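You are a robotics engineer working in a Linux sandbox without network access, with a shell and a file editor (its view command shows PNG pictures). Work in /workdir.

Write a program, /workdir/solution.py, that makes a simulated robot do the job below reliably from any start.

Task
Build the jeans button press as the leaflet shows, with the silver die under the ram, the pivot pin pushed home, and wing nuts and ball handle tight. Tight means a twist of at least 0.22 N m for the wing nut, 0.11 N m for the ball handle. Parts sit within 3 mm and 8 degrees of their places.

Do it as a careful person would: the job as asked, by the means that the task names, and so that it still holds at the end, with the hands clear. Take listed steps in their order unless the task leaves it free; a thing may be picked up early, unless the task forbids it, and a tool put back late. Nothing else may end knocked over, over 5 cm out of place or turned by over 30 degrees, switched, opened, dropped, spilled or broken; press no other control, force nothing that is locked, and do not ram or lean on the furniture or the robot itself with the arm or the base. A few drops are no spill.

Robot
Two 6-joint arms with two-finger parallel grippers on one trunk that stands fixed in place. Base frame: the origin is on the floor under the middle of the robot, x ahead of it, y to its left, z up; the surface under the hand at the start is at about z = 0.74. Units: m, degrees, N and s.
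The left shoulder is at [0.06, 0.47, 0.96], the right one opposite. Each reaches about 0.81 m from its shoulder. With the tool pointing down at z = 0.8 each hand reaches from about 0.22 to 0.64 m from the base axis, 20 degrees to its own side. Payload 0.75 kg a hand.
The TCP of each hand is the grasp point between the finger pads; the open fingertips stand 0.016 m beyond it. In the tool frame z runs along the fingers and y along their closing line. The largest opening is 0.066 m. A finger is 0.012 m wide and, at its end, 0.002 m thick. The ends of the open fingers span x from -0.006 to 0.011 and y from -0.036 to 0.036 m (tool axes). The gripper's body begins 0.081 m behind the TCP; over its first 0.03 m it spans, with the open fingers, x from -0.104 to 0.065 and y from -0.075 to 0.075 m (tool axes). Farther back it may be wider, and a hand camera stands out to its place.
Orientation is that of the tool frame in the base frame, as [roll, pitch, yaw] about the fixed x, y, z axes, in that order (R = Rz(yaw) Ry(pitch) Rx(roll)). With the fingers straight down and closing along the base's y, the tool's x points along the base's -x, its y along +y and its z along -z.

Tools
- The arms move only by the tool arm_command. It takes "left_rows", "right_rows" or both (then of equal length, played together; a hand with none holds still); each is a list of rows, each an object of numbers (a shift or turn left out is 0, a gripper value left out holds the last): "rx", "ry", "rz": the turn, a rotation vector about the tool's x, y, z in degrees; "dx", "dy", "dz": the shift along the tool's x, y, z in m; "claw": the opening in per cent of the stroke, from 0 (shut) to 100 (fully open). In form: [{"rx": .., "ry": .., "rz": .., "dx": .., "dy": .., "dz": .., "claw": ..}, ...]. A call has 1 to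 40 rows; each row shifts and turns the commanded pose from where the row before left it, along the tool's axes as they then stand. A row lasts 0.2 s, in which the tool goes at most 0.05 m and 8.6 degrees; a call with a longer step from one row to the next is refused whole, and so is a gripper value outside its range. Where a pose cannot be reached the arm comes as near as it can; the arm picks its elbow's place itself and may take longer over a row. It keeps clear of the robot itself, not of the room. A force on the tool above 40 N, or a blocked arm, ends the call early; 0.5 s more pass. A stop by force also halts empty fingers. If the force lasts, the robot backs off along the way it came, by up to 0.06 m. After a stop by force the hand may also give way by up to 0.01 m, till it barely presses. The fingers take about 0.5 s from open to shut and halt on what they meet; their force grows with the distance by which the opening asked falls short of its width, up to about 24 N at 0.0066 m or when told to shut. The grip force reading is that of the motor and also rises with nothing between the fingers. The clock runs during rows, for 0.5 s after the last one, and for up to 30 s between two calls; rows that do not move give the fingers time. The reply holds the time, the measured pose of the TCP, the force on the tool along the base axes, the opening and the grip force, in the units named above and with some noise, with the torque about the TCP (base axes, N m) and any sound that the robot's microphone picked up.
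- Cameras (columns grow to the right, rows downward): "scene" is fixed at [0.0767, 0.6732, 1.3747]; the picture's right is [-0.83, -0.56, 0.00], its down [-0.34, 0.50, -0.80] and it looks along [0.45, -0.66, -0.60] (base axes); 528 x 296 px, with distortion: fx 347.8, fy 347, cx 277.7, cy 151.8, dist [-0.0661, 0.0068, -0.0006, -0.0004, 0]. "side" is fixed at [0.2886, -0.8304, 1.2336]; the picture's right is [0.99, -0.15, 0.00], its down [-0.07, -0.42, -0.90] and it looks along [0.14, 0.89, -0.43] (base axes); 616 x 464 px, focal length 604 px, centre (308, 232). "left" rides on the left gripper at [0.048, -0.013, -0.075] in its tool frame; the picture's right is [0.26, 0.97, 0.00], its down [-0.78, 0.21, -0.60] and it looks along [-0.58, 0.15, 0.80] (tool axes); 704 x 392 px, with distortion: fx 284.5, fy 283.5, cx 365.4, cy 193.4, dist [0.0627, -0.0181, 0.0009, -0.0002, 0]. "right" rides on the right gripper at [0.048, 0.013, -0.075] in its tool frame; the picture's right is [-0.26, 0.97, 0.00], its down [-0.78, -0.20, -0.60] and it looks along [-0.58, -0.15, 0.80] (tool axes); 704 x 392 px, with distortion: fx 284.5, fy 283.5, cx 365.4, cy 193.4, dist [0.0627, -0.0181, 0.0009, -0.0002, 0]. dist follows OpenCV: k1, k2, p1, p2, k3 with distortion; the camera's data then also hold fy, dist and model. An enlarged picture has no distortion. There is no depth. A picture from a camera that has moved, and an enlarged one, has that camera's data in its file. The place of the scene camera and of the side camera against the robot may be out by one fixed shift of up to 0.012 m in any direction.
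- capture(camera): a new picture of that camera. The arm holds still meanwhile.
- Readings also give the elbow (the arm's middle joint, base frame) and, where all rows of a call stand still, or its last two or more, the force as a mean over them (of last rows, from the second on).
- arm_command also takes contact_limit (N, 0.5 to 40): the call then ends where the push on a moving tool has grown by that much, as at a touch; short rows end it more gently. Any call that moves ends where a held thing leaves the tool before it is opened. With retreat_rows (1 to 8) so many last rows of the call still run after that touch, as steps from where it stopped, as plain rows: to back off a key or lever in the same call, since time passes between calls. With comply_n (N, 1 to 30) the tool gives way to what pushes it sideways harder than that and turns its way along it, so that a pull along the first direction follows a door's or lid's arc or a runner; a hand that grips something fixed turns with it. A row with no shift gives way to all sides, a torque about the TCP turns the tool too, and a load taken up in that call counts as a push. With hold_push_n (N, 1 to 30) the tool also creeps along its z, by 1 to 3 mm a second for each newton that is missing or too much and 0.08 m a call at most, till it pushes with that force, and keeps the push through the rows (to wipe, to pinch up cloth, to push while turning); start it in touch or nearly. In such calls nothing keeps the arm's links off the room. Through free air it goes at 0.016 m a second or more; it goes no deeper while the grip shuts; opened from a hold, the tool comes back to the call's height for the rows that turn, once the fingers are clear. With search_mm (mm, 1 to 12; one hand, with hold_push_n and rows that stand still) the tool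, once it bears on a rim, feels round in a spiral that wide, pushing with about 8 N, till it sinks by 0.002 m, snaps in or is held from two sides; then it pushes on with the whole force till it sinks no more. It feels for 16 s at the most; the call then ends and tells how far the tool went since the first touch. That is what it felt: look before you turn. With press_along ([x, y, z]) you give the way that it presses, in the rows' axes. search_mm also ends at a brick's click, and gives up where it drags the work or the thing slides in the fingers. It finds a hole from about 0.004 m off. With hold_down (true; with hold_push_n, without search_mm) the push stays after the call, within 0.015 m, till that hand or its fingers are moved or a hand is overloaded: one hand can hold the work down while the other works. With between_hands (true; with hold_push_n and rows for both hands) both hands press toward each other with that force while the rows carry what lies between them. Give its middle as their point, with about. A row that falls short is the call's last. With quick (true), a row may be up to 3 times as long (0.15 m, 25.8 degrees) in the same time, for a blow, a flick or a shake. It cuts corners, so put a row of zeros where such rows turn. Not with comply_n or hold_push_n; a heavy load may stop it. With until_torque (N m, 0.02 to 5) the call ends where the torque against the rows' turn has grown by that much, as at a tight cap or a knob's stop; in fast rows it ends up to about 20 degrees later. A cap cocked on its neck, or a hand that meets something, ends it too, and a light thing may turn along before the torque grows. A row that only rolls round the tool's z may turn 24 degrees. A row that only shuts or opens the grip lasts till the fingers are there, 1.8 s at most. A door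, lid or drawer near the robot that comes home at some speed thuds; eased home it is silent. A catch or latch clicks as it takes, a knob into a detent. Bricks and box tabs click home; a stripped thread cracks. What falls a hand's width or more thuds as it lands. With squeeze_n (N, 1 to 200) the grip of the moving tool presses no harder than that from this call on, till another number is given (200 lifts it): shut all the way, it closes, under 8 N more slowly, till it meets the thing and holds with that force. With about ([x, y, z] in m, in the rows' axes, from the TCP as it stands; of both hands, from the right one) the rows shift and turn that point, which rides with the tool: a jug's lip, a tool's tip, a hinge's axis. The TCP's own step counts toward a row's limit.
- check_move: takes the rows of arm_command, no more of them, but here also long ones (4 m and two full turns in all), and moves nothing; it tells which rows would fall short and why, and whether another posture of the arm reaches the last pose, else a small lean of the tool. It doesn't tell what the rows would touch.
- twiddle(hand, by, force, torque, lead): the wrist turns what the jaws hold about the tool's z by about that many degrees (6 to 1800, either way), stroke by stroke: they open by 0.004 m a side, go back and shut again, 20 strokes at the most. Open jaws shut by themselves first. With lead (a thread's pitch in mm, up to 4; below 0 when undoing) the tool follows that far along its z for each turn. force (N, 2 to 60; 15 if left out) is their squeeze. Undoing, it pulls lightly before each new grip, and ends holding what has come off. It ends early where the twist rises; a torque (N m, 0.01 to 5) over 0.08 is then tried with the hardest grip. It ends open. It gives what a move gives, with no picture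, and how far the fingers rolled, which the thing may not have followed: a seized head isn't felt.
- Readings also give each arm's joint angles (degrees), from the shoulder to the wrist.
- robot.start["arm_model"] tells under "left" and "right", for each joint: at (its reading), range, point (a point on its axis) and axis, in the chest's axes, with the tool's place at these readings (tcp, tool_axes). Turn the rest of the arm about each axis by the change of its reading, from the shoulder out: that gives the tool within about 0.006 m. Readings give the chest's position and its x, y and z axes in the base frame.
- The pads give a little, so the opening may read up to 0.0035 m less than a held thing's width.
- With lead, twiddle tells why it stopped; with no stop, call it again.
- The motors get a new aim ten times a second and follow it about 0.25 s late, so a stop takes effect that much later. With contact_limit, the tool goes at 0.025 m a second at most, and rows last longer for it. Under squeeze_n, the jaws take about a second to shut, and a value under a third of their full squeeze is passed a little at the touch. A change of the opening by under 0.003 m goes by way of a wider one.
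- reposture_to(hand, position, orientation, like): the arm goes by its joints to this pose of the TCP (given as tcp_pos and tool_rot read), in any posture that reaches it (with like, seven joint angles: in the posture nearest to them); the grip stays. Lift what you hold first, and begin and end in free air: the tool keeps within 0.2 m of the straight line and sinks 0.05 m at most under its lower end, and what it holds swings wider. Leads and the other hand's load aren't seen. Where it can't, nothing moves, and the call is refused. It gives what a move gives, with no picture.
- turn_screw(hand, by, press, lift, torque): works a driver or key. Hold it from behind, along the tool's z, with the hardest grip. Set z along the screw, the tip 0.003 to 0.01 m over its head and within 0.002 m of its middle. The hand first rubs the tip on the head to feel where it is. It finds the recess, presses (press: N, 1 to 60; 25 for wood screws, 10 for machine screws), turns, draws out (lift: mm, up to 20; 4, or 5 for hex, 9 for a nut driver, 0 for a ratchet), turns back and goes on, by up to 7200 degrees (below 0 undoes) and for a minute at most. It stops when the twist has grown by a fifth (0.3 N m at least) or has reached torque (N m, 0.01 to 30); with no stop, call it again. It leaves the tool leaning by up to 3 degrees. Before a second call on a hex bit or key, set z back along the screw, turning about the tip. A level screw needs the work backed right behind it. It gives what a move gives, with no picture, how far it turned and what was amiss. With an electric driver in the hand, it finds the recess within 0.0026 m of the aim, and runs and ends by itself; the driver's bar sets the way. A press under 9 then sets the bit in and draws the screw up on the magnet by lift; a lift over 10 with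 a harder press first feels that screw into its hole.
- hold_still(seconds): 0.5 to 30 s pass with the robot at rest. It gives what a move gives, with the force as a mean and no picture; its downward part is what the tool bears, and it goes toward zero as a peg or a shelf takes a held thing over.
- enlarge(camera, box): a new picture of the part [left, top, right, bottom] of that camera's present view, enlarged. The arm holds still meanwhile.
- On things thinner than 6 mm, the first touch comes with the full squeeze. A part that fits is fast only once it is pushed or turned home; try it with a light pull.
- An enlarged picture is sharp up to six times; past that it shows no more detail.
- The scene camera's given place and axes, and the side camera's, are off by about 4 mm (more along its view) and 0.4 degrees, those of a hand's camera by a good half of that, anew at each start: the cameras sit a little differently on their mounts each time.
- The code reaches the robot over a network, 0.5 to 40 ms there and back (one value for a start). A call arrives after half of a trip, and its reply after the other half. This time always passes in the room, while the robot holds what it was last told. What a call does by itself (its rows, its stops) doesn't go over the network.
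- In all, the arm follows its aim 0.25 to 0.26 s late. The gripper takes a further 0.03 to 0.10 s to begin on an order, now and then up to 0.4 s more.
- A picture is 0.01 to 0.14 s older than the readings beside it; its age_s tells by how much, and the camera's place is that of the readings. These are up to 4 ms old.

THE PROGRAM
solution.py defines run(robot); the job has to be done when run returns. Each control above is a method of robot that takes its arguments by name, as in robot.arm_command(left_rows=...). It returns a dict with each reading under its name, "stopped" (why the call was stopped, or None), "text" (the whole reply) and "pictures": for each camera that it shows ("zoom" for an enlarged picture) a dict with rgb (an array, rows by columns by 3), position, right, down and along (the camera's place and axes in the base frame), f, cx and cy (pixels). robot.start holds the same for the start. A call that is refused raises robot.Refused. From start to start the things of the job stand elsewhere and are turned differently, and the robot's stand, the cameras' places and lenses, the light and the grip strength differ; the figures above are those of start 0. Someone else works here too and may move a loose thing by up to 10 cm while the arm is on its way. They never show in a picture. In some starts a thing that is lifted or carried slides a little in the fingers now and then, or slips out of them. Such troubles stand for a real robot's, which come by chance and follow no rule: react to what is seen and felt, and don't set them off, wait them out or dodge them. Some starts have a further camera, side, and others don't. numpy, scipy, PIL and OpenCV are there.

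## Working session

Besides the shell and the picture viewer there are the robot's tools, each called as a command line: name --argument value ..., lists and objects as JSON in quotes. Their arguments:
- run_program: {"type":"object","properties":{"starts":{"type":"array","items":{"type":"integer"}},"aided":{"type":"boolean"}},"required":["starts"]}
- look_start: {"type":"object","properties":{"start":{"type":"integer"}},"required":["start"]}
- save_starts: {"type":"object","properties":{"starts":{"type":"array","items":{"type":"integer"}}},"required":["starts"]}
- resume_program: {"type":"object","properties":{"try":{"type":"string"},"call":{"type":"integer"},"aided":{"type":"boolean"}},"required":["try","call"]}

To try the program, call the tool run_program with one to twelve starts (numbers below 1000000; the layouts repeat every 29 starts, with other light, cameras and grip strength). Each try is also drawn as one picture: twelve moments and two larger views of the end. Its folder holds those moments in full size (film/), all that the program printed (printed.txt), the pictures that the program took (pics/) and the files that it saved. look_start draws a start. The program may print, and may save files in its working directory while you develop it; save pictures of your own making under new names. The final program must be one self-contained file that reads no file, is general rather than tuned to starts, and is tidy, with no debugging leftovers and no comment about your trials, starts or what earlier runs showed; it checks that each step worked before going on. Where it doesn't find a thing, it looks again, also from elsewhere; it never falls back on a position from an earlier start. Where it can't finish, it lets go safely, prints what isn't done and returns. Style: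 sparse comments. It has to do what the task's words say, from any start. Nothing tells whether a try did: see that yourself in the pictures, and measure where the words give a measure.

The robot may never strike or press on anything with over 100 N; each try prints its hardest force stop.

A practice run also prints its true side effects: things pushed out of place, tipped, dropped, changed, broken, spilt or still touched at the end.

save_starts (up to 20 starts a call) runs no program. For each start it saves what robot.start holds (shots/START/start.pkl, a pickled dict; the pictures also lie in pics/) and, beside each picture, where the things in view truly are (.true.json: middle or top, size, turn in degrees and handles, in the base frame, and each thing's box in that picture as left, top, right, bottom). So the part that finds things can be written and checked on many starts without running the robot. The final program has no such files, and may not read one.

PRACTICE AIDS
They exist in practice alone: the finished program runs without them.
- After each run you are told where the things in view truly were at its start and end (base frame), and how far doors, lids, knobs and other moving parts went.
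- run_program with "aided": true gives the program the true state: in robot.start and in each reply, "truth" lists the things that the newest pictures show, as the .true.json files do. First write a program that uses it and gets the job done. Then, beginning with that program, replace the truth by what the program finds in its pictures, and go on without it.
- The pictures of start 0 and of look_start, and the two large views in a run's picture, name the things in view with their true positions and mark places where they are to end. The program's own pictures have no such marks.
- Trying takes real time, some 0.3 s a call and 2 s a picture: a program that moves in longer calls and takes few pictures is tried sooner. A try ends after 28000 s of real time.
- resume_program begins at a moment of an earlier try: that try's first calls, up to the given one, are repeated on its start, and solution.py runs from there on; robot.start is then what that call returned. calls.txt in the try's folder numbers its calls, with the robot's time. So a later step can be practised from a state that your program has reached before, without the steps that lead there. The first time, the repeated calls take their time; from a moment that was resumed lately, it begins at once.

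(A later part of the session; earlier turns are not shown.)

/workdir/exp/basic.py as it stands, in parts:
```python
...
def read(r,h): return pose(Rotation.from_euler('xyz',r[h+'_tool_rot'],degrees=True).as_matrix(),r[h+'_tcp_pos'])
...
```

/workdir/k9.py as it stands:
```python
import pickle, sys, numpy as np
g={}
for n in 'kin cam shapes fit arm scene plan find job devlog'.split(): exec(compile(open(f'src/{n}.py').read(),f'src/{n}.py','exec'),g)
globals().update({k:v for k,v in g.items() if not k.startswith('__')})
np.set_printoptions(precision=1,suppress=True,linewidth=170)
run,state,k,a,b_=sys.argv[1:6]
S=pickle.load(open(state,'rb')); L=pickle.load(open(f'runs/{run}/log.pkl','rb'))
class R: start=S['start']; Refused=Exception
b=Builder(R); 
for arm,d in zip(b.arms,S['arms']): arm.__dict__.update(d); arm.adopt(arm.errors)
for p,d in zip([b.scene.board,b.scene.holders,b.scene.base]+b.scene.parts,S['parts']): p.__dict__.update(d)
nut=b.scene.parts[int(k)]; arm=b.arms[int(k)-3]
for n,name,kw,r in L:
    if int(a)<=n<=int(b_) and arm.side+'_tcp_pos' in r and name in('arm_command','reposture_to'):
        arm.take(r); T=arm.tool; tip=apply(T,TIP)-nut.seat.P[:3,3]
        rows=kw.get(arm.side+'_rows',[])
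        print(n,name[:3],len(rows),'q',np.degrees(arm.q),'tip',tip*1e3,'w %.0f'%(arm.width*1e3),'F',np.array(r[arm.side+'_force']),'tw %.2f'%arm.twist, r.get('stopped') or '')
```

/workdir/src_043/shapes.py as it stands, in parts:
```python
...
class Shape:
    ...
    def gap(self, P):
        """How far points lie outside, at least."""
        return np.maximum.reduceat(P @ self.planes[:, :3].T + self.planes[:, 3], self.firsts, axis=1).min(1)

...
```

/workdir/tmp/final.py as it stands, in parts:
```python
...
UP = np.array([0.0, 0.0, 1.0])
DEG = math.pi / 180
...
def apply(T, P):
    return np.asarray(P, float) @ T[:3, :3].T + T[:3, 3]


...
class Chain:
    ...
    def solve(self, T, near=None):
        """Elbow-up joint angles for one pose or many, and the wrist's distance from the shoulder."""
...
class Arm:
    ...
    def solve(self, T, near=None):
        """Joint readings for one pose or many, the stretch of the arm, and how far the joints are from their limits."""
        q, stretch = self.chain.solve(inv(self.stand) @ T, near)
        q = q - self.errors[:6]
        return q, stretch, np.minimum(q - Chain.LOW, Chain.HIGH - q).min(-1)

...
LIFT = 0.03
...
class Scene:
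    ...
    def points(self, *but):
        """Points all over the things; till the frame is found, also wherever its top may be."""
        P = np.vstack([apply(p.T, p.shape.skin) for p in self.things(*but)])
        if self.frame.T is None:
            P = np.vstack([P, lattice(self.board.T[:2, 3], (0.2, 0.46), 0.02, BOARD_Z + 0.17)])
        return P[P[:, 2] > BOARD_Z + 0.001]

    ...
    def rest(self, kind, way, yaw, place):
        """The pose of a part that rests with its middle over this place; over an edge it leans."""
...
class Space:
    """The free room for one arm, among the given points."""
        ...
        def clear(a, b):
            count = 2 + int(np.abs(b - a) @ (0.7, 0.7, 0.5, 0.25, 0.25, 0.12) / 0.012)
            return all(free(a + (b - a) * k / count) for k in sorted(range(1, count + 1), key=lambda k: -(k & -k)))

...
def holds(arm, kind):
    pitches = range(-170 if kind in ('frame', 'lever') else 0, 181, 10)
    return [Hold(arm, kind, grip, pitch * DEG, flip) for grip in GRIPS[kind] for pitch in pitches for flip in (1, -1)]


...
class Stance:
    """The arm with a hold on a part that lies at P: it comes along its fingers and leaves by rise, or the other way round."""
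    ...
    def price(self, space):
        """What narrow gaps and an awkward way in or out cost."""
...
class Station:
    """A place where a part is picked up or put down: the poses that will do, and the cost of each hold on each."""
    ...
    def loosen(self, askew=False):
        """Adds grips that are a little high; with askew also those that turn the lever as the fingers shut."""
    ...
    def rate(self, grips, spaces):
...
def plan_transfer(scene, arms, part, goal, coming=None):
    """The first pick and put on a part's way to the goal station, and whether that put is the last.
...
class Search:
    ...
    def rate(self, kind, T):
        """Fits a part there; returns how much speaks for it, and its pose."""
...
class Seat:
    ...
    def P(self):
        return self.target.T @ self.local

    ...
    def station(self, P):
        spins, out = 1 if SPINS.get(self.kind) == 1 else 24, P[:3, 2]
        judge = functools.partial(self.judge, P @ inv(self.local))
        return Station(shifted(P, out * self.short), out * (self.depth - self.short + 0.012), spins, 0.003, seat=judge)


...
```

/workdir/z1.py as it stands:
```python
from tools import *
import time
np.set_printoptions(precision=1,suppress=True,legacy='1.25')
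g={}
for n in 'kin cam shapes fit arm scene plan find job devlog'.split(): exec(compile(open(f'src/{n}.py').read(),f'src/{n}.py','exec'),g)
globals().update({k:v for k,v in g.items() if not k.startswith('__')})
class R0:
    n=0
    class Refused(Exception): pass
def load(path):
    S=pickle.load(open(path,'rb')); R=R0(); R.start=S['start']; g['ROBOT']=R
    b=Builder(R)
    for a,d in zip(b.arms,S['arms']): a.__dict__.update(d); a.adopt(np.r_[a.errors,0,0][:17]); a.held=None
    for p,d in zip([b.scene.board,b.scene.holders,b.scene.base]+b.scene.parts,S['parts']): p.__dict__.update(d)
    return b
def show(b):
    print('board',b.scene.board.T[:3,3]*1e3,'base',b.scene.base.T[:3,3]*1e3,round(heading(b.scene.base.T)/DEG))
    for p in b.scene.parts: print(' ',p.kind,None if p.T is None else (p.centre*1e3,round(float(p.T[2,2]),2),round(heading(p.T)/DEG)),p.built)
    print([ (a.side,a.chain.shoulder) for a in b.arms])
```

View /workdir/runs/043_start360/film.png

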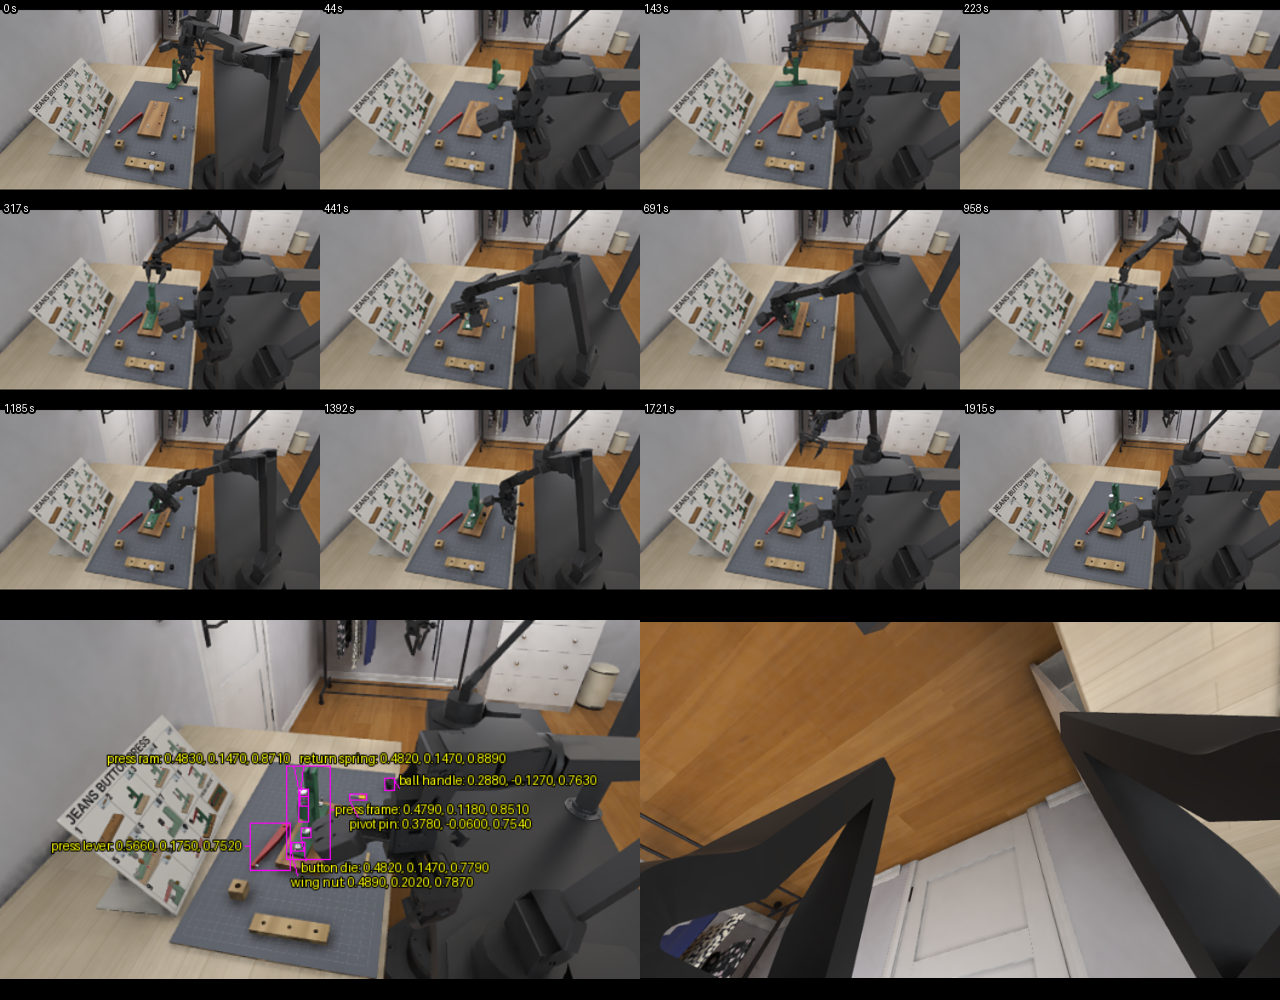

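```bash
cd /workdir && export OMP_NUM_THREADS=1 && sed -n 430,447p runs/043_start360/notes.txt | cut -c1-200; sed -n 1,152p src/shapes.py | grep -n -i -A6 "lever" | head -40; cat > z3.py <<'EOF'
exec(open('z1.py').read())
b=load('runs/043_start360/state_9.pkl')
part=b.scene.lever
for way in ((90,0),(-90,0)):
  part.T=b.scene.rest('lever',way,-103*DEG,np.array([0.554,0.185,0.746]))
  print(way,'ends',apply(part.T,[(-0.08,0,0.01),(0.08,0,0.01)])*1e3)
  pts=b.scene.points(part)
  now={a:Space(b.scene,a,pts) for a in b.arms}
  for grip in [((x,0,9.3),(0,0,1),18.6,3,1) for x in (-60,-45,-30,-15,10,35,50)]:
    g['GRIPS']['lever'][1]=grip
    grips=[h for a in b.arms for h in holds(a,part.kind)]
    st=Station(part.T,UP*LIFT,1,0.005).loosen(False).rate(grips,now)
    rows=[]
    for h,k in zip(*np.nonzero(np.isfinite(st.costs))):
        s=Stance(grips[h],st.poses[k],st.rise,st.slack); sp=now[grips[h].arm]
        rows.append((round(s.price(sp)+st.costs[h,k],1),round(st.costs[h,k],1),grips[h].arm.side,round(grips[h].pitch/DEG),grips[h].flip,k,grips[h].fits,s.q_entry is not None,s.q_lifted is not None,'%.3f'%grips[h].arm.solve(s.T)[1],[round(sp.gap(T,o)*1e3,1) for T,o in ((s.T,s.opening),(s.T,grips[h].width),(s.entry,s.opening),(s.lifted,grips[h].width))]))
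    print(grip[0],len(rows))
    for r in sorted(rows)[:2]: print('   ',r)
EOF
python z3.py
```

```text
[1036] plan lever left ((10, 0, 12), (0, 1, 0)) -10 1 2.24 True
[1036] go left 2 [-25.6  50.2  59.6 -11.8  58.2  80.5]
[1039]   fit lever [ 0.9  1.  -0.7] [0.5 0.6 0.2] 0.897 160 1
[1052]   width 11.6 of 11.6 off [-0.6  1.7 -0.8]
[1054]   gauge lever [ 0.2 -0.2  0.1] [ 0.2  0.9 -0.1] 0.877 1
[1054] go left 3 [-33.2  32.5  59.5 -11.7  82.7  61.3]
[1055]    >> arm_command stopped in row 12 (left hand): the held thing left the tool; the commanded pose is now the measured one heard: thud | stopped in row 12 (left hand): the held thing left the to
[1055] SETBACK stopped in row 12 (left hand): the held thing left the tool; the commanded pose is now the measured one 
[1059] go left 1 [ 13.6 -31.4 121.   -2.7  90.   -5.9]
[1060] go left 1 [-33.7  20.5  87.3  -1.5  56.6   8.1]
[1063] go left 1 [  -1.2   40.9   59.3  -46.7   86.4 -139.2]
[1066] lever (0, 0) [array([ 4., 41.]), array([ 4., 31.])]
[1066] lever (90, 0) [array([14., 69.]), array([ 4., 24.])]
[1066] seek 0 4 missing [] doubtful [] 0
[1066] SETBACK no way to grip the lever 
[1067] go left 1 [ 13.6 -31.4 121.   -2.7  90.   -5.9]
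[1068] go left 1 [-22.9  30.1  75.9 -12.9  61.6  53.3]
[1071] go left 3 [-60.7  35.4  74.   38.6  75.4 -90.8]
127:    'lever': Shape([slab([(-82, 0), (-82, 7.7), (-62, 7.7), (-62, 0)], -5.8, 5.8),
128-                    slab([(-62, 0), (-62, 7.7), (18, 19.8), (82, 19.8), (82, 0)], -5.8, 5.8),
129-                    lathe([(3, 7.7), (3, 15), (2, 16)], -72, 0, 12)], [ring((68.2, 5.8 * s, 10), 6.5, (0, s, 0)) for s in (-1, 1)], 0.3),
130-    'pin': Shape([lathe([(1.7, 0), (2.9, 2), (2.9, 31)], sides=12), lathe([(9.2, 31), (9.2, 49), (8.2, 50)], sides=6)]),
131-    'ball': Shape([lathe([(9, 0), (9, 9)]), lathe([(9, 9), (14.7, 14.5), (16, 21.5), (13, 30.2), (6, 35)])], [ring((0, 0, 0), 7, -UP)]),
132-    'board': Shape([box(-210, 210, -340, 340, -6, 0)]),
133-    'holders': Shape([box(-164, -156, 30, 110, 0, 8), box(-105, 55, 250, 290, 0, 14), box(93, 127, 183, 217, 0, 30)],
(90, 0) ends [[571.9 263.  751.8]
 [535.9 107.1 751.8]]
(-60, 0, 9.3) 48
    (2.2, 1.4, 'left', 180, 1, 0, True, True, True, '0.568', [2.8, 2.8, 25.0, 25.0])
    (2.2, 1.5, 'left', 180, -1, 0, True, True, True, '0.569', [2.8, 2.8, 22.6, 22.6])
(-45, 0, 9.3) 48
    (2.3, 1.5, 'left', 180, 1, 0, True, True, True, '0.571', [2.8, 2.8, 25.0, 25.0])
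    (2.4, 1.3, 'left', -170, -1, 0, True, True, True, '0.565', [1.9, 1.9, 25.0, 22.6])
(-30, 0, 9.3) 42
    (2.5, 1.4, 'left', -170, 1, 0, True, True, True, '0.566', [1.9, 1.9, 25.0, 25.0])
    (2.5, 1.7, 'left', 180, 1, 0, True, True, True, '0.574', [2.8, 2.8, 25.0, 25.0])
(-15, 0, 9.3) 42
    (2.6, 1.5, 'left', -170, 1, 0, True, True, True, '0.569', [1.9, 1.9, 25.0, 25.0])
    (2.7, 1.6, 'left', -170, -1, 0, True, True, True, '0.571', [1.9, 1.9, 20.3, 19.0])
(10, 0, 9.3) 36
    (3.0, 1.5, 'left', -160, 1, 0, True, True, True, '0.567', [1.2, 1.2, 25.0, 19.6])
    (3.0, 1.8, 'left', -170, 1, 0, True, True, True, '0.575', [1.9, 1.9, 13.0, 7.0])
(35, 0, 9.3) 33
    (3.5, 1.6, 'left', -150, 1, 0, True, True, True, '0.566', [0.6, 0.6, 24.9, 12.4])
    (3.6, 1.6, 'left', -150, -1, 0, True, True, True, '0.567', [0.6, 0.6, 23.2, 8.6])
(50, 0, 9.3) 30
    (4.7, 3.4, 'left', -140, -1, 1, True, True, True, '0.566', [1.6, 1.6, 23.9, 9.0])
    (4.7, 3.4, 'left', -140, 1, 1, True, True, True, '0.565', [1.7, 1.7, 25.0, 12.0])
(-90, 0) ends [[572.1 262.9 751.8]
 [536.1 107.  751.8]]
(-60, 0, 9.3) 48
    (2.1, 1.4, 'left', 0, -1, 0, True, True, True, '0.567', [2.8, 2.8, 25.0, 25.0])
    (2.2, 1.4, 'left', 0, 1, 0, True, True, True, '0.568', [2.8, 2.8, 21.4, 21.4])
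(-45, 0, 9.3) 48
    (2.2, 1.5, 'left', 0, -1, 0, True, True, True, '0.570', [2.8, 2.8, 25.0, 25.0])
    (2.3, 1.3, 'left', -10, -1, 0, True, True, True, '0.563', [1.9, 1.9, 25.0, 25.0])
(-30, 0, 9.3) 42
    (2.4, 1.4, 'left', -10, -1, 0, True, True, True, '0.565', [1.9, 1.9, 25.0, 25.0])
    (2.4, 1.7, 'left', 0, -1, 0, True, True, True, '0.573', [2.8, 2.8, 25.0, 25.0])
(-15, 0, 9.3) 42
    (2.6, 1.5, 'left', -10, -1, 0, True, True, True, '0.568', [1.9, 1.9, 25.0, 25.0])
    (2.6, 1.5, 'left', -10, 1, 0, True, True, True, '0.569', [1.9, 1.9, 20.3, 17.8])
(10, 0, 9.3) 36
    (2.9, 1.7, 'left', -10, -1, 0, True, True, True, '0.574', [1.9, 1.9, 13.0, 7.0])
    (3.0, 1.5, 'left', -20, -1, 0, True, True, True, '0.566', [1.2, 1.2, 25.0, 19.6])
(35, 0, 9.3) 36
    (3.4, 1.6, 'left', -30, -1, 0, True, True, True, '0.565', [0.6, 0.6, 23.9, 12.4])
    (3.5, 1.6, 'left', -30, 1, 0, True, True, True, '0.566', [0.6, 0.6, 22.7, 8.6])
(50, 0, 9.3) 30
    (4.6, 3.3, 'left', -40, -1, 1, True, True, True, '0.564', [1.7, 1.7, 24.3, 12.0])
    (4.6, 3.3, 'left', -40, 1, 1, True, True, True, '0.564', [1.6, 1.6, 22.8, 9.0])
```

```bash
cd /workdir && export OMP_NUM_THREADS=1 && cat > z3.py <<'EOF'
exec(open('z1.py').read())
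b=load('runs/043_start360/state_9.pkl')
part=b.scene.lever
for way,place,yaw in (((90,0),(0.554,0.185),-103),((-90,0),(0.554,0.185),-103),((90,0),(0.36,0.3),-30),((-90,0),(0.36,0.3),60),((90,0),(0.4,-0.15),140)):
  part.T=b.scene.rest('lever',way,yaw*DEG,np.array([*place,0.746]))
  t=time.time(); g['_LOG'].clear()
  try:
    for _ in range(4):
      pick,put,last=plan_transfer(b.scene,b.arms,part,part.seat.station(part.seat.P))
      print('  ',g['_LOG'][-1],put.P[:3,3]*1e3,put.P[2,:3])
      if last: break
      part.T=put.P
  except Setback as e: print(e)
  print(way,place,'%.0fs'%(time.time()-t))
EOF
python z3.py
```

```text
no way to grip the lever
(90, 0) (0.554, 0.185) 3s
no way to grip the lever
(-90, 0) (0.554, 0.185) 3s
   [0] plan lever left ((10, 0, 12), (0, 1, 0)) 10 -1 9.83 True [471.9 167.6 914.9] [-0. -0.  1.]
(90, 0) (0.36, 0.3) 3s
no way to grip the lever
(-90, 0) (0.36, 0.3) 3s
no way to grip the lever
(90, 0) (0.4, -0.15) 3s
```

```bash
cd /workdir && export OMP_NUM_THREADS=1 && sed -n 95,126p src/shapes.py; sed -n 133,152p src/shapes.py; awk '/===== ball/{f=1} f' runs/043_start20/notes.txt | grep -v "go left\|go right" | head -50 | cut -c1-220; cat ov3.py | head -40
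```

```text
def joined(members):
    """One shape made of several, each with its pose."""
    return Shape([Solid(apply(T, solid.corners) * 1000) for shape, T in members for solid in shape.solids],
                 [np.hstack([apply(T, edges[:, :2]), edges[:, 2:] @ T[:3, :3].T]) for shape, T in members for edges in shape.rings])


def die(radius, recess):
    return Shape([lathe([(3, 0), (3.8, 0.8), (3.8, 9.4)], sides=12), lathe([(radius, 9.4), (radius, 25.4)])],
                 [ring((0, 0, 25.4), recess)] if recess else [])


WING = [(6, 0.5), (7, 0.5), (16.8, 7.7), (16.8, 17.1), (10.9, 17.1), (6, 9)]
SHAPES = {
    'base': Shape([box(-124.8, 124.8, -54.8, 54.8, 0, 20), lathe([(3, 20), (3, 26), (2, 27)], 62, 13, 12)]
                  + [lathe([(3, 20), (3, 38), (2, 39)], x, 13, 12) for x in (-80, 90)],
                  [ring((x, -35, 20), d) for x, d in ((-45, 8.6), (15, 8.6), (-27, 7.9), (33, 7.9))]),
    'frame': Shape([box(-99.9, 99.9, -24, 24, 0, 9.9), box(14.3, 41.7, -13, 13, 9.9, 146),
                    box(14.3, 41.7, 6.6, 13.4, 146, 170), box(14.3, 41.7, -13.4, -6.6, 146, 170),
                    slab([(0.5, 9.9), (14.3, 9.9), (14.3, 38.5)], -6, 6),
                    slab([(-17, 86), (14.3, 69), (14.3, 111), (-17, 106.7)], -9.5, 9.5), lathe([(16, 76.3), (16, 115)], -30.2)],
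                   [ring((x, 0, 9.9), d) for x, d in ((-85, 7), (85, 7), (57, 7), (-30, 8.4))] + [ring((-30.2, 0, 115), 22.8)]
                   + [ring((28, 13.4 * s, 158.2), 6.5, (0, s, 0)) for s in (-1, 1)]),
    'washer': Shape([lathe([(9, 0), (9, 2)])], [ring((0, 0, 2), 7.4), ring((0, 0, 0), 7.4, -UP)]),
    'wing nut': Shape([lathe([(7, 0), (7, 8.9)]), slab(WING, -1.3, 1.3), slab([(-x, z) for x, z in WING], -1.3, 1.3)],
                      [ring((0, 0, 8.9), 6.8), ring((0, 0, 0), 6.8, -UP)]),
    'silver die': die(11, 0),
    'brass die': die(9, 8),
    'black die': die(9, 12),
    'spring': Shape([lathe([(9.2, 0.3), (9.2, 25.3)])], [ring((0, 0, 24.5), 14), ring((0, 0, 1), 14, -UP)]),
    'ram': Shape([lathe([(5, 0), (6, 1), (6, 74)], sides=16), lathe([(11, 74), (11, 85), (10, 86)])]),
    'holders': Shape([box(-164, -156, 30, 110, 0, 8), box(-105, 55, 250, 290, 0, 14), box(93, 127, 183, 217, 0, 30)],
                     [ring((x, 270, 14), 8.6) for x in (-80, -25, 30)] + [ring((110, 200, 30), 13)]),
}


@functools.lru_cache(None)
def fingers(opening):
    """Both fingers in the tool's frame, so many mm apart."""
    blade = [(x, y, 16.5) for x in (-2, 8.5) for y in (0, 2)] + [(x, y, -45) for x in (-17, 23) for y in (3, 24)]
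    root = [(x, y, z) for x, z in ((23, -45), (32, -52), (32, -58), (24, -82), (-20, -82), (-22, -58), (-17, -45)) for y in (3, 25)]
    return Shape([Solid([(x, side * (opening / 2 + y), z) for x, y, z in part]) for part in (blade, root) for side in (1, -1)])


@functools.lru_cache(None)
def palm(lens_side):
    """The gripper's body, wrist and cameras."""
    return Shape([
        box(-24, 26, -75, 75, -112, -81), box(-38, 30, -30, 30, -150, -112), box(-38, 38, -32, 32, -240, -150),
        slab([(26, -86), (44, -76), (55, -72), (66, -84), (55, -99), (26, -96)], 13 * lens_side - 13, 13 * lens_side + 13),
        slab([(-38, -118), (-58, -116), (-94, -99), (-110, -126), (-72, -148), (-38, -142)], -32, 32)])
[1155] ===== ball clock 1606
[1155] plan ball right ((0, 0, 21.5), (0, 1, 0)) 0 1 2.94 False
[1159]   fit ball [ 0.6  0.4 -0.6] [ 0.  -0.  -0.9] 0.791 141 1
[1165]   width 29.6 of 32 off [-0.6  0.7 -0.3]
[1167]   gauge ball [-0.6 -0.3  0.2] [-0.2 -8.9 -0.1] 0.786 3
[1169]   gauge ball [ 0. -0.  0.] [-0.2 -0.4 -0. ] 0.807 3
[1176]   press 1.9/10.3 1.0/4.5 1.3/1.8 2.2/0.7 1.6/-0.7 1.7/-0.7 1.8/-0.7 turn [-0.4  0.1 -0.2]
[1178]   let go [0.1 0.1 0.3] 56
[1180]   fit ball [ 0.9 -1.6 -1.3] [-0.1  0.1  0.9] 0.809 142 1
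[1180] plan ball left ((0, 0, 21.5), (0, 1, 0)) 30 1 0.196 True
[1184]   fit ball [-1.5 10.5 -0.1] [-0.   0.   4.1] 0.154 147 7
[1184] SETBACK the ball is not where it was 
[1192] seek 0 4 missing ['ball'] doubtful [] 4
[1213] seek 1 16 missing ['ball'] doubtful [] 4
[1229] seek 2 24 missing ['ball'] doubtful [] 4
[1242] seek 3 32 missing ['ball'] doubtful [] 4
[1248] seek 4 36 missing ['ball'] doubtful [] 4
[1307] seek 0 42 missing ['ball'] doubtful [] 4
[1336] seek 1 58 missing ['ball'] doubtful [] 4
[1342] seek 2 62 missing ['ball'] doubtful [] 4
[1350] seek 3 66 missing ['ball'] doubtful [] 4
[1409] seek 4 108 missing ['ball'] doubtful [] 4
[1409] SETBACK the ball is not to be found 
[1470] found ball [325.2 -42.4 760.1] 0.36 0.166 rival 0.0948 DOUBT
[1470] seek 0 42 missing [] doubtful ['ball'] 0
[1477] seek 1 46 missing ['ball'] doubtful [] 4
[1497] seek 2 58 missing ['ball'] doubtful [] 4
[1498] OVERTIME
[1498] FAILED mount
[1499] checkpoint 12
[1499] ===== look over 2274
[1502]   aim [ 0.6 -0.9  0.1] [0.4 0.2 0.2] 0.604 573 1
[1502]   aim lever [-1.6 -0.2  1.9] [-0.4 -1.1 -0.3] 0.601 728
[1502]   lever off 0.688
[1503]   aim [-0.9 -0.6  1. ] [ 0.3 -0.1 -0.1] 0.586 298 7
[1503]   aim frame [-0.  -0.2  0. ] [-0.  -0.1 -0.2] 0.539 342
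[1504]   pin not seen 0
[1507]   aim [ 0.3 -2.  -0.2] [0.4 0.  0.1] 0.575 570 7
[1507]   aim frame [ 0.  -0.1 -0. ] [ 0.  -0.   0.1] 0.58 646
[1508]   pin [ 0.4 -0.8  0.6] 0.743
[1509] UNDONE ['ball']
[1509] cpu 371 clock 2.29e+03
"""ov3.py cols scale run:n,n : pictures with the fitted (red) and prior (blue) edges"""
from tools import *
import cv2
g=lib('src/kin.py','src/cam.py','src/shapes.py','src/fit.py'); globals().update(g)
cols=int(sys.argv[1]); k=float(sys.argv[2]); tiles=[]
for spec in sys.argv[3:]:
    run,ns=spec.split(':'); d='runs/'+run
    log,out=load_run(d); S=pickle.load(open(d+'/stash.pkl','rb'))
    for n in map(int,ns.split(',')):
        o=min(out,key=lambda o:abs(o['n']-n)); n=o['n']; v=View(rgb(o['pic']))
        im=cv2.resize(v.rgb,None,fx=k,fy=k,interpolation=cv2.INTER_AREA if k<1 else cv2.INTER_CUBIC)
        for s,T in [(s,T) for s in S for T,m in s.get('views',[]) if m==n]:
            v.T=T
            for key,col in (('T0',(0,90,255)),('T',(255,0,0)))[0 if os.environ.get('B') else 1:]:
                for q in (edge_points(v,SHAPES[s['kind']],s[key],[],250)[1]+.5)*k-.5: cv2.circle(im,(int(q[0]*16),int(q[1]*16)),12,col,-1,cv2.LINE_AA,4)
        cv2.putText(im,f'{run[-7:]} {n}',(5,14),0,.5,(255,255,0),1); tiles.append(cv2.resize(im,(int(704*k),int(392*k))))
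while len(tiles)%cols: tiles.append(tiles[0]*0)
Image.fromarray(np.vstack([np.hstack(tiles[i:i+cols]) for i in range(0,len(tiles),cols)])).save('tmp/ov.png')
```

```bash
cd /workdir && awk '/===== wing nut/{c++} c>=2' runs/043_start367/notes.txt | grep -v "go left\|go right" | sed -n 1,90p | cut -c1-200 | grep -v "aim frame\|aim base" | tail -62
```

```text
[487]    >> arm_command None stops so far: 1, the hardest at 40 N
[488]   fit wing nut [-2.6 -0.6  0.2] [-0.   0.1 -0.2] 0.693 233 1
[488] plan wing nut right ((0, 0, 12.5), (1, 0, 0)) 30 1 1.56 True
[489]    >> arm_command None stops so far: 1, the hardest at 40 N
[490]    >> arm_command None stops so far: 1, the hardest at 40 N
[491]   fit wing nut [0.4 0.4 0.2] [0.1 0.1 0.2] 0.7 230 1
[492]    >> arm_command None stops so far: 1, the hardest at 40 N
[493]    >> arm_command None stops so far: 1, the hardest at 40 N
[494]    >> arm_command None stops so far: 1, the hardest at 40 N
[495]    >> reposture_to None stops so far: 1, the hardest at 40 N
[496]    >> reposture_to None stops so far: 1, the hardest at 40 N
[497]    >> reposture_to None stops so far: 1, the hardest at 40 N
[498]    >> reposture_to None stops so far: 1, the hardest at 40 N
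[499]    >> reposture_to None stops so far: 1, the hardest at 40 N
[500]    >> arm_command None stops so far: 1, the hardest at 40 N
[500]   width 32.8 of 33.6 off [-0.3 -0.   0.8]
[501]    >> arm_command None stops so far: 1, the hardest at 40 N
[502]   gauge wing nut [ 0.2  0.1 -0.1] [0.4 0.9 0.8] 0.695 3
[503]    >> arm_command None stops so far: 1, the hardest at 40 N
[504]   gauge wing nut [ 0.1  0.1 -0.4] [-0.1 -2.  -0.2] 0.682 3
[506]   aim [1.6 1.2 0.4] [-0.9  0.8  0.3] 0.727 483 1
[507]    >> arm_command None stops so far: 1, the hardest at 40 N
[508]    >> reposture_to None stops so far: 1, the hardest at 40 N
[509]    >> reposture_to None stops so far: 1, the hardest at 40 N
[510]    >> reposture_to None stops so far: 1, the hardest at 40 N
[511]    >> reposture_to None stops so far: 1, the hardest at 40 N
[512]    >> reposture_to None stops so far: 1, the hardest at 40 N
[513]    >> reposture_to None stops so far: 1, the hardest at 40 N
[514]    >> reposture_to None stops so far: 1, the hardest at 40 N
[515]    >> reposture_to stopped (right hand): the force on the tool passed its limit at 40 N (the readings are from after the stop); the commanded pose is now the measured one stops so far: 2, the ha
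[515] SETBACK stopped (right hand): the force on the tool passed its limit at 40 N (the readings are from after the stop); the commanded pose is now the measured one 
[516]    >> reposture_to None stops so far: 2, the hardest at 40 N
[517]    >> arm_command None stops so far: 2, the hardest at 40 N
[519]    >> arm_command None stops so far: 2, the hardest at 40 N
[519]   pull [0. 0. 8.] moved [2.2 0.6 9.7] seen 9.69
[520]   followed 0.00453 0.764 325 before 0.788
[521]    >> arm_command None stops so far: 2, the hardest at 40 N
[522]    >> arm_command None stops so far: 2, the hardest at 40 N
[523]   gauge wing nut [-1.   0.   0.4] [0.  1.6 1.1] 0.718 3
[524]    >> arm_command None stops so far: 2, the hardest at 40 N
[525]    >> reposture_to None stops so far: 2, the hardest at 40 N
[526]    >> reposture_to None stops so far: 2, the hardest at 40 N
[527]    >> reposture_to None stops so far: 2, the hardest at 40 N
[528]    >> reposture_to None stops so far: 2, the hardest at 40 N
[529]    >> reposture_to None stops so far: 2, the hardest at 40 N
[529]   press 1.5/10.0 0.7/4.7 0.1/2.5 0.4/0.3 0.5/0.2 0.5/0.2 turn [-0.  -0.1  0.3]
[530]    >> reposture_to None stops so far: 2, the hardest at 40 N
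[531]    >> arm_command None stops so far: 2, the hardest at 40 N
[531]   let go [ 0.1  0.8 -0.3] 57.6
[532]    >> arm_command None stops so far: 2, the hardest at 40 N
[533]   fit wing nut [-0.2  0.1 -0.1] [-0.   0.1 -2.1] 0.714 234 1
[533] plan wing nut right ((0, 0, 12.5), (1, 0, 0)) 50 1 2.68 True
[534]    >> arm_command None stops so far: 2, the hardest at 40 N
[535]    >> arm_command None stops so far: 2, the hardest at 40 N
[536]   fit wing nut [0.1 0.  0.2] [ 0.  -0.1  0.1] 0.644 226 1
[537]    >> arm_command None stops so far: 2, the hardest at 40 N
[538]    >> arm_command None stops so far: 2, the hardest at 40 N
[539]    >> reposture_to None stops so far: 2, the hardest at 40 N
[540]    >> arm_command None stops so far: 2, the hardest at 40 N
[541]    >> reposture_to None stops so far: 2, the hardest at 40 N
[542]    >> reposture_to None stops so far: 2, the hardest at 40 N
[543]    >> arm_command None stops so far: 2, the hardest at 40 N
```

```bash
cd /workdir && export OMP_NUM_THREADS=1 && awk '/===== wing nut/{c++} c>=2' runs/043_start367/notes.txt | grep -v "go left\|go right\|None stops so far" | awk '/Fork/{f=1} f' | head -48 | cut -c1-170; python k9.py 043_start367 state_3.pkl 4 507 516 2>&1 | tail -12 | cut -c1-200; python ov3.py 3 0.65 043_start20:1186,1187,1190,1191,1473,1476
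```

```text
[581]   Fork right 30 270 -20 3.35 slope 0.171
[585]   aim [ 0.2 -0.1 -0.3] [ 0.1 -0.1  0.2] 0.762 370 1
[585]   aim base [-0.2 -0.9  0.3] [-0.   0.2 -0.3] 0.927 465
[586]   fit wing nut [-0.  -0.1  0.6] [-0.2 -0.  -0.4] 0.591 217 15
[586]   watch: off [-0.1 -0.2  7.3]
[593]   stroke 0   from 34.9 by 195 twist 0.08 width 20.9 miss [ 1.  -1.9 -4.3] tilt 28.1
[597]   aim [0.2 1.9 0.7] [-0.9  0.2  0.1] 0.732 506 1
[597]   aim base [-0.1 -0.4 -0.3] [ 0.3  0.1 -0.2] 0.954 450
[598]   fit wing nut [-0.3 -0.2 -0.3] [ 0.4 -0.  -2.9] 0.63 231 15
[598]   watch: off [-0.3 -0.2  6.5]
[598]   lag -3.05 turns 0.556
[602]   stroke 1   from 16.1 by 214 twist 0.16 width 20.9 miss [ 1.9 -0.8 -4.3] tilt 28.9
[608]   stroke 2   from 13 by 217 twist 0.06 width 21.2 miss [ 0.1 -1.  -2.2] tilt 29.1
[614]   stroke 3   from 13 by 217 twist 0.07 width 21.2 miss [ 0.3 -1.1 -2.4] tilt 29.1
[620]   stroke 4   from 13 by 217 twist 0.02 width 21.2 miss [-0.7 -0.5 -2.1] tilt 28.2
[624]   aim [0.5 1.  0.6] [-0.9  0.2  0.2] 0.737 494 1
[624]   aim base [-0.1 -0.4 -0.3] [ 0.3  0.1 -0.2] 0.947 430
[625]   fit wing nut [ 0.1 -0.1 -0.3] [ 0.3 -0.2 -7.5] 0.627 229 1
[625]   watch: off [-0.2 -0.2  4.2]
[625]   lag -7.55 turns 2.55
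[630]   stroke 5   from 20.5 by 209 twist 0.11 width 21.2 miss [-0.6 -0.4 -2.5] tilt 30.1
[636]   stroke 6   from 13 by 217 twist 0.17 width 19.8 miss [-3.7  7.3 -5.4] tilt 27.9
[640]   aim [0.4 0.9 0.8] [-0.9  0.2  0.3] 0.75 479 1
[640]   aim base [-0.1 -0.5 -0.3] [ 0.3  0.1 -0.3] 0.957 421
[641]   fit wing nut [0.  0.  0.2] [ 0.2 -0.  34.1] 0.65 233 1
[641]   watch: off [-0.1 -0.2  3.5]
[641]   lag 34.1 turns 3.53
[646]   stroke 7   from 0 by 230 twist 0.05 width 21.2 miss [-0.4 -0.9 -2.2] tilt 30.8
[652]   stroke 8   from 13 by 217 twist 0.11 width 20.9 miss [ 2.3 -1.1 -3.8] tilt 29
[656]   aim [0.5 1.  0.6] [-1.   0.2  0.2] 0.724 483 1
[656]   aim base [-0.2 -0.4 -0.2] [ 0.3  0.1 -0.3] 0.944 412
[657]   fit wing nut [-0.1 -0.1 -0.2] [  0.2   1.5 173.7] 0.577 229 15
[657]   watch: off [-0.1 -0.3  2.2]
[657]   lag -6.34 turns 4.62
[663]   stroke 9   from 19.3 by 211 twist 0.10 width 21.2 miss [ 0.8 -1.5 -3. ] tilt 30.5
[670]   stroke 10 near  from 13 by 217 twist -0.01 width 21.2 miss [ 1.5 -0.6 -4.6] tilt 28.1
[674]   aim [0.7 1.2 1. ] [-0.9  0.2  0.3] 0.736 495 1
[674]   aim base [-0.1 -0.4 -0.3] [ 0.3  0.1 -0.2] 0.948 421
[675]   fit wing nut [-0.3 -0.   0.7] [ 0.2 -0.2 -3.7] 0.567 227 15
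[675]   watch: off [-0.4 -0.3  1.9]
[675]   lag -3.66 turns 5.6
[681]   stroke 11 near  from 16.7 by 183 twist 0.13 width 20.2 miss [-4.2  5.3 -3.6] tilt 31.1
[685]   aim [0.1 0.6 0.7] [-0.4  0.2  0.5] 0.701 595 1
[685]   aim base [-0.1 -0.6 -0.4] [ 0.2  0.  -0.4] 0.966 415
[686]   fit wing nut [-0.   0.3 -0.4] [-0.1 -0.1 18.6] 0.653 198 1
[686]   watch: off [-0.4 -0.1  1.1]
[686]   lag 18.7 turns 6.01
[691]   stroke 12 near  from 144 by 85.7 twist 0.13 width 20.9 miss [ 2.1 -1.3 -4.6] tilt 29.4
Traceback (most recent call last):
  File "/workdir/k9.py", line 7, in <module>
    S=pickle.load(open(state,'rb')); L=pickle.load(open(f'runs/{run}/log.pkl','rb'))
                  ~~~~^^^^^^^^^^^^
FileNotFoundError: [Errno 2] No such file or directory: 'state_3.pkl'
```

View /workdir/tmp/ov.png

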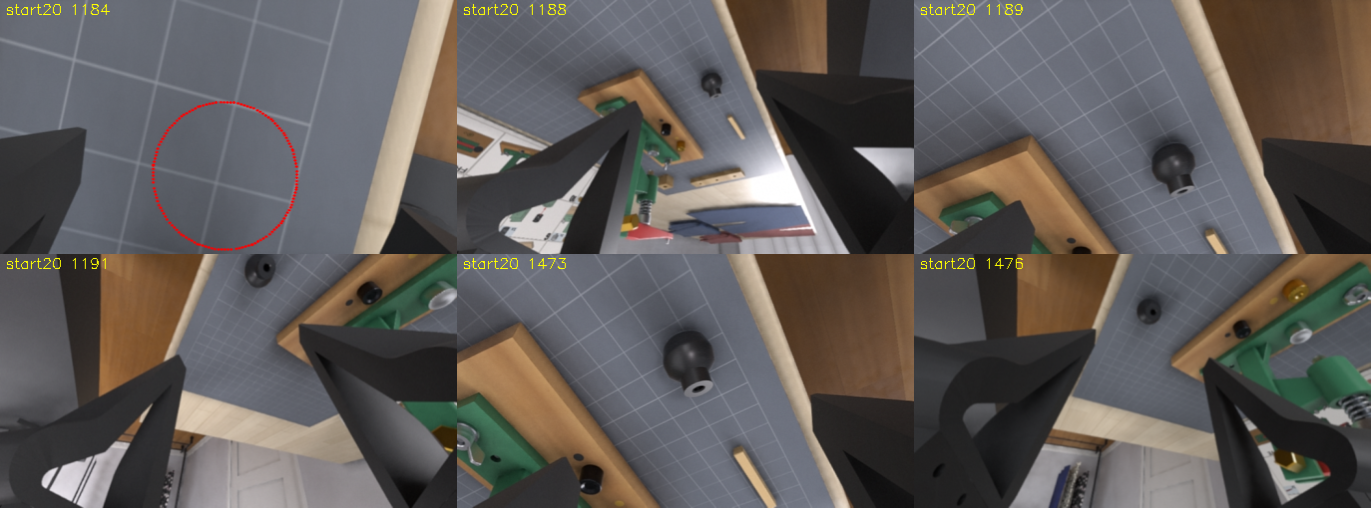

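```bash
cd /workdir && export OMP_NUM_THREADS=1 && cat tools.py | head -50; cat chk_search.py | head -50; cat k9.py;  awk '/===== wing nut/{c++} c>=2' runs/043_start367/notes.txt | grep -v "go left\|go right\|None stops so far" | awk '/stroke 12 near/{f=1} f' | head -22 | cut -c1-170; cat src/fit.py
```

```text
import pickle,glob,json,sys,os
import numpy as np
from PIL import Image
def lib(*names,**consts):
    g=dict(consts)
    for n in names: exec(compile(open(n).read(),n,'exec'),g)
    g.update(consts)
    return g
def load_run(d):
    log=pickle.load(open(d+'/log.pkl','rb'))
    files=sorted([f for f in glob.glob(d+'/pics/*.png') if not os.path.basename(f).startswith('000')],key=lambda f:int(os.path.basename(f).split('_')[0]))
    files=files[len(files)-sum(len(e[3]['pictures']) for e in log[1:]):]
    out=[];k=0;last=log[0][3]
    for n,name,kw,r in log[1:]:
        if 'left_tcp_pos' in r: last=r
        for cam,p in r['pictures'].items():
            p=dict(p); p['file']=files[k]; k+=1
            out.append(dict(n=n,cam=kw.get('camera',cam),zoom=cam=='zoom',pic=p,state=last))
    return log,out
def rgb(p):
    p=dict(p); p['rgb']=np.array(Image.open(p['file']).convert('RGB')); return p

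class Fake:
    def __init__(self,start): self.start=start
def survey_views(g,d,upto=10**9):
    """arms and views of a run, with q of each picture"""
    log,out=load_run(d)
    start=dict(log[0][3]); start['pictures']={k:rgb(dict(p,file=f'{d}/pics/000_{k}.png')) for k,p in start['pictures'].items()}
    arms={s:g['Arm'](Fake(start),s) for s in ('left','right')}
    views=[]
    for o in out:
        if o['cam'] not in arms or o['n']>upto: continue
        a=arms[o['cam']]; a.take(o['state']); v=a._seen(rgb(o['pic'])); v.zoomed=o['zoom']; v.n=o['n']; views.append(v)
    truth={}
    for e in log:
        for t in e[3].get('truth',[]): truth.setdefault((t['name'],tuple(t['centre'])),t)
    return arms,views,list(truth.values()),start

def calibrated(g,s):
    c=pickle.load(open('tmp/cal9.pkl','rb'))[s]
    arms,views,truth,start=survey_views(g,f'runs/009_start{s}')
    for a in arms.values(): a.errors=c['errors'][a.side].copy(); a.calibrated=True
    for v in views:
        v.T=v.arm.camera(v.q,v.told); v.blockers=[(v.fingers,v.arm.fk(v.q),0.0005)]
    seen=[]
    for t in truth:
        t=dict(t); t['centre']=np.array(t['centre'])+c['off']
        if not any(u['name']==t['name'] and np.linalg.norm(u['centre']-t['centre'])<.01 for u in seen): seen.append(t)
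    return arms,views,seen,c['base'],start

# survey states for the 035 starts
from tools import *
np.set_printoptions(precision=1,suppress=True,legacy='1.25')
NOTES=[]
def note(*a): NOTES.append(a)
def stash(**k): pass
g=lib(*[f'src/{n}.py' for n in 'kin cam shapes fit arm scene plan find'.split()],note=note,stash=stash); globals().update(g)
NAMES = {'press frame': 'frame', 'button die': 'silver die', 'rivet die': 'brass die', 'eyelet die': 'black die', 'return spring': 'spring', 'press ram': 'ram', 'press lever': 'lever', 'pivot pin': 'pin', 'ball handle': 'ball', 'washer': 'washer', 'wing nut': 'wing nut'}
import time
for s in map(int,sys.argv[1:]):
    arms,views,truth,sc=load35(g,s); t=time.time(); NOTES.clear()
    spots=Search(sc,[v for v in views if not v.dist.any()]).find([p for p in sc.parts if p.T is None])
    print('START',s,round(time.time()-t,1),'spots',len(spots),'doubt',[p.kind for p in sc.parts if p.doubtful],'missing',[p.kind for p in sc.parts if p.T is None])
    for t_ in truth:
        k=NAMES.get(t_['name'])
        if not k: continue
        ps=[p for p in sc.parts if p.kind==k and p.T is not None]
        p=min(ps,key=lambda p:np.linalg.norm(p.centre-t_['centre']),default=None)
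        d=p and (p.centre-t_['centre'])*1e3; tilt=p and np.degrees(np.arccos(np.clip(p.T[2,2],-1,1)))
        if p is None or np.linalg.norm(d)>2.5 or (k!='pin' and abs(tilt-t_['tilt'])>4): print('  BAD',k,d,p and round(tilt),t_['tilt'],p and p.doubtful)
import resource; print('peak MB', resource.getrusage(resource.RUSAGE_SELF).ru_maxrss // 1024)
import pickle, sys, numpy as np
g={}
for n in 'kin cam shapes fit arm scene plan find job devlog'.split(): exec(compile(open(f'src/{n}.py').read(),f'src/{n}.py','exec'),g)
globals().update({k:v for k,v in g.items() if not k.startswith('__')})
np.set_printoptions(precision=1,suppress=True,linewidth=170)
run,state,k,a,b_=sys.argv[1:6]
S=pickle.load(open(state,'rb')); L=pickle.load(open(f'runs/{run}/log.pkl','rb'))
class R: start=S['start']; Refused=Exception
b=Builder(R); 
for arm,d in zip(b.arms,S['arms']): arm.__dict__.update(d); arm.adopt(arm.errors)
for p,d in zip([b.scene.board,b.scene.holders,b.scene.base]+b.scene.parts,S['parts']): p.__dict__.update(d)
nut=b.scene.parts[int(k)]; arm=b.arms[int(k)-3]
for n,name,kw,r in L:
    if int(a)<=n<=int(b_) and arm.side+'_tcp_pos' in r and name in('arm_command','reposture_to'):
        arm.take(r); T=arm.tool; tip=apply(T,TIP)-nut.seat.P[:3,3]
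        rows=kw.get(arm.side+'_rows',[])
        print(n,name[:3],len(rows),'q',np.degrees(arm.q),'tip',tip*1e3,'w %.0f'%(arm.width*1e3),'F',np.array(r[arm.side+'_force']),'tw %.2f'%arm.twist, r.get('stopped') or '')
[691]   stroke 12 near  from 144 by 85.7 twist 0.13 width 20.9 miss [ 2.1 -1.3 -4.6] tilt 29.4
[695]   aim [1.  1.1 0.9] [-0.9  0.1  0.2] 0.722 482 1
[695]   aim base [-0.1 -0.5 -0.3] [ 0.3  0.1 -0.3] 0.956 402
[696]   fit wing nut [ 0.1 -0.2 -0. ] [ 0.3 -0.2 -2.7] 0.637 209 1
[696]   watch: off [-0.3 -0.2  0.9]
[696]   lag -2.71 turns 6.14
[701]   stroke 13 near  from 15.7 by 184 twist 0.08 width 21.2 miss [ 0.2 -0.4 -0.3] tilt 28.9
[705]   aim [-0.   0.4  0.2] [ 0.  -0.   0.7] 0.688 543 1
[705]   aim base [-0.4 -0.4  0. ] [ 0.   0.  -0.5] 0.97 351
[706]   fit wing nut [ 0.4  0.4 -0.4] [-0.1  0.  -9.7] 0.661 201 1
[706]   watch: off [0.1 0.1 0.1]
[706]   lag -9.54 turns 6.55
[710]   stroke 14 near  from 0 by 230 twist 0.08 width 20.5 miss [-10.    8.7  -4.5] tilt 28.3
[714]   aim [-6.7 -2.9  0.6] [ 0.1 -0.  -6.4] 0.26 596 7
[714] SETBACK the press is not where it was 
[725] base [339.4 -75.3 746. ] [-0.6  0.7 -0. ] [0.17, 0.14]
[725] base [339.4 -75.3 746. ] [-0.6  0.7 -0. ] [0.17, 0.14, 0.14, 0.12]
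[725] base [339.4 -75.3 746. ] [-0.6  0.7 -0. ] [0.17, 0.14, 0.14, 0.12, 0.16, 0.14]
[725] base [339.4 -75.3 746. ] [-0.6  0.7 -0. ] [0.17, 0.14, 0.14, 0.12, 0.16, 0.14, 0.16, 0.14]
[725] base [339.4 -75.3 746. ] [-0.6  0.7 -0. ] [0.17, 0.14, 0.14, 0.12, 0.16, 0.14, 0.16, 0.14, 0.13, 0.13]
[725] SETBACK the base is not to be seen 
[734] base [490.9  -5.9 746. ] [-9.1 -5.9 -0. ] [0.35, 0.34]


def edge_points(view, shape, T, blockers, count):
    """The shape's visible edges: points in the world, their pixels, and unit normals in the picture."""
    eye = view.T[:3, 3]
    P, along = shape.outline(apply(inv(T), eye), count * (8 if shape.radius > 0.06 else 1))
    P, along = apply(T, P), along @ T[:3, :3].T
    px = view.project(P)
    keep = view.inside(px, 3) & ((P - eye) @ view.T[:3, 2] > 0.02)
    keep &= np.diff(np.floor(np.cumsum(keep) * min(1, count / (keep.sum() + 1e-9))), prepend=0) > 0
    for other, place, grow in [(shape, T, -0.0002)] + list(blockers) + view.blockers:
        if keep.any():
            back = inv(place)
            keep[keep] = ~other.hides(apply(back, P[keep]), apply(back, eye), grow)
    P, px = P[keep], px[keep]
    d = view.project(P + along[keep] * 1e-4) - px
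    return P, px, d[:, ::-1] * [1, -1] / (np.linalg.norm(d, axis=1, keepdims=True) + 1e-9)


def edges_near(view, px, normal, reach, most=4):
    """Offsets along each normal at which the picture has an edge, and how clear these edges are."""
    coarse = max(1.0, reach / 14)
    step = 0.7 * coarse
    offsets = np.arange(-int(reach / step) - 2, int(reach / step) + 3) * step
    line = px[:, None] + offsets[:, None] * normal[:, None]
    side = (normal[:, ::-1] * [1, -1])[:, None] * 1.6 * coarse
    one, two, three = view.colours(np.array([line - side, line, line + side]), 0.7 * coarse)
    mean = (one + two + three) / 3
    level = np.sqrt(mean[:, 1:-1].mean(2) / 120 + 0.15)
    across = np.linalg.norm(mean[:, 2:] - mean[:, :-2], axis=2) / level
    slant = np.linalg.norm(one - three, axis=2)[:, 1:-1] * (step / 1.6 / coarse) / level
    lo, mid, hi = across[:, :-2], across[:, 1:-1], across[:, 2:]
    clear = mid ** 2 / (mid ** 2 + 12 ** 2 + 12 * slant[:, 1:-1] ** 2) * ((mid > lo) & (mid >= hi))
    where = offsets[2:-2] + step * np.clip(0.5 * (lo - hi) / np.minimum(lo - 2 * mid + hi, -1e-6), -0.5, 0.5)
    clear = clear * view.inside(line[:, 2:-2], 1) * (0.5 + 0.5 * mid / (mid.max(1, keepdims=True) + 1e-6))
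    best = np.argsort(-clear, axis=1)[:, :most]
    return np.take_along_axis(where, best, 1), np.take_along_axis(clear, best, 1)


def leeway(shift, turn, axes=np.eye(3)):
    """Information matrix of a pose known to so many mm and degrees along the given axes."""
    B = np.kron(np.eye(2), axes)
    return B @ np.diag(1 / np.r_[np.broadcast_to(shift, 3) * 1e-3, np.radians(np.broadcast_to(turn, 3))] ** 2) @ B.T


def fit_shape(views, shape, T, prior, reach=0.004, blockers=(), count=260, pivot=None, expected=None):
    """Moves T till the shape's edges lie on those in the pictures.

    Returns the pose, the share of the edges that were found, and how many were in view.
    """
    pivot = shape.middle if pivot is None else np.asarray(pivot, float)
    expected = T if expected is None else expected
    share, total = 0.0, 0
    for span in (reach, reach * 0.6, max(reach * 0.25, 0.0006), 0.0005):
        centre = apply(T, pivot)
        rows = []
        for view in views:
            P, px, normal = edge_points(view, shape, T, blockers, count)
            if len(P) < 4:
                continue
            slope = np.column_stack([np.sum((view.project(P + e * 1e-5) - px) * normal, 1) for e in np.eye(3)]) * 1e5
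            width = max(span * view.f[0] / np.linalg.norm(centre - view.T[:3, 3]), 2.0)
            rows.append((np.hstack([slope, np.cross(P - centre, slope)]), *edges_near(view, px, normal, width * 1.3),
                         np.full(len(P), width), np.full(len(P), max(0.7, 0.00015 * np.linalg.norm(slope, axis=1).mean()))))
        if not rows:
            return T, 0.0, 0
        J, where, clear, width, floor = (np.concatenate(column) for column in zip(*rows))
        off = np.r_[centre - apply(expected, pivot), rotvec(T[:3, :3] @ expected[:3, :3].T)]
        x = np.zeros(6)
        for part in (0.6, 0.5, 0.4, 0.3, 0.25, 0.2):
            sigma = np.maximum(width * part, floor)
            miss = where - (J @ x)[:, None]
            like = clear * np.exp(-0.5 * (miss / sigma[:, None]) ** 2)
            like /= like.sum(1, keepdims=True) + 0.15
            w = like.sum(1) / (2.5 * floor * np.sqrt(sigma / floor)) ** 2
            pull = np.sum(like * miss, 1) / (like.sum(1) + 1e-9)
            x += np.linalg.solve((J.T * w) @ J + prior, J.T @ (w * pull) - prior @ (off + x))
        R = rot(x[3:])
        T = pose(R, centre + x[:3] - R @ centre) @ T
        miss = (where - (J @ x)[:, None]) / (1.6 * floor[:, None])
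        share, total = float(np.mean(np.max(np.minimum(clear * 1.6, 1) * np.exp(-0.5 * miss ** 2), 1))), len(J)
    return T, share, total
```

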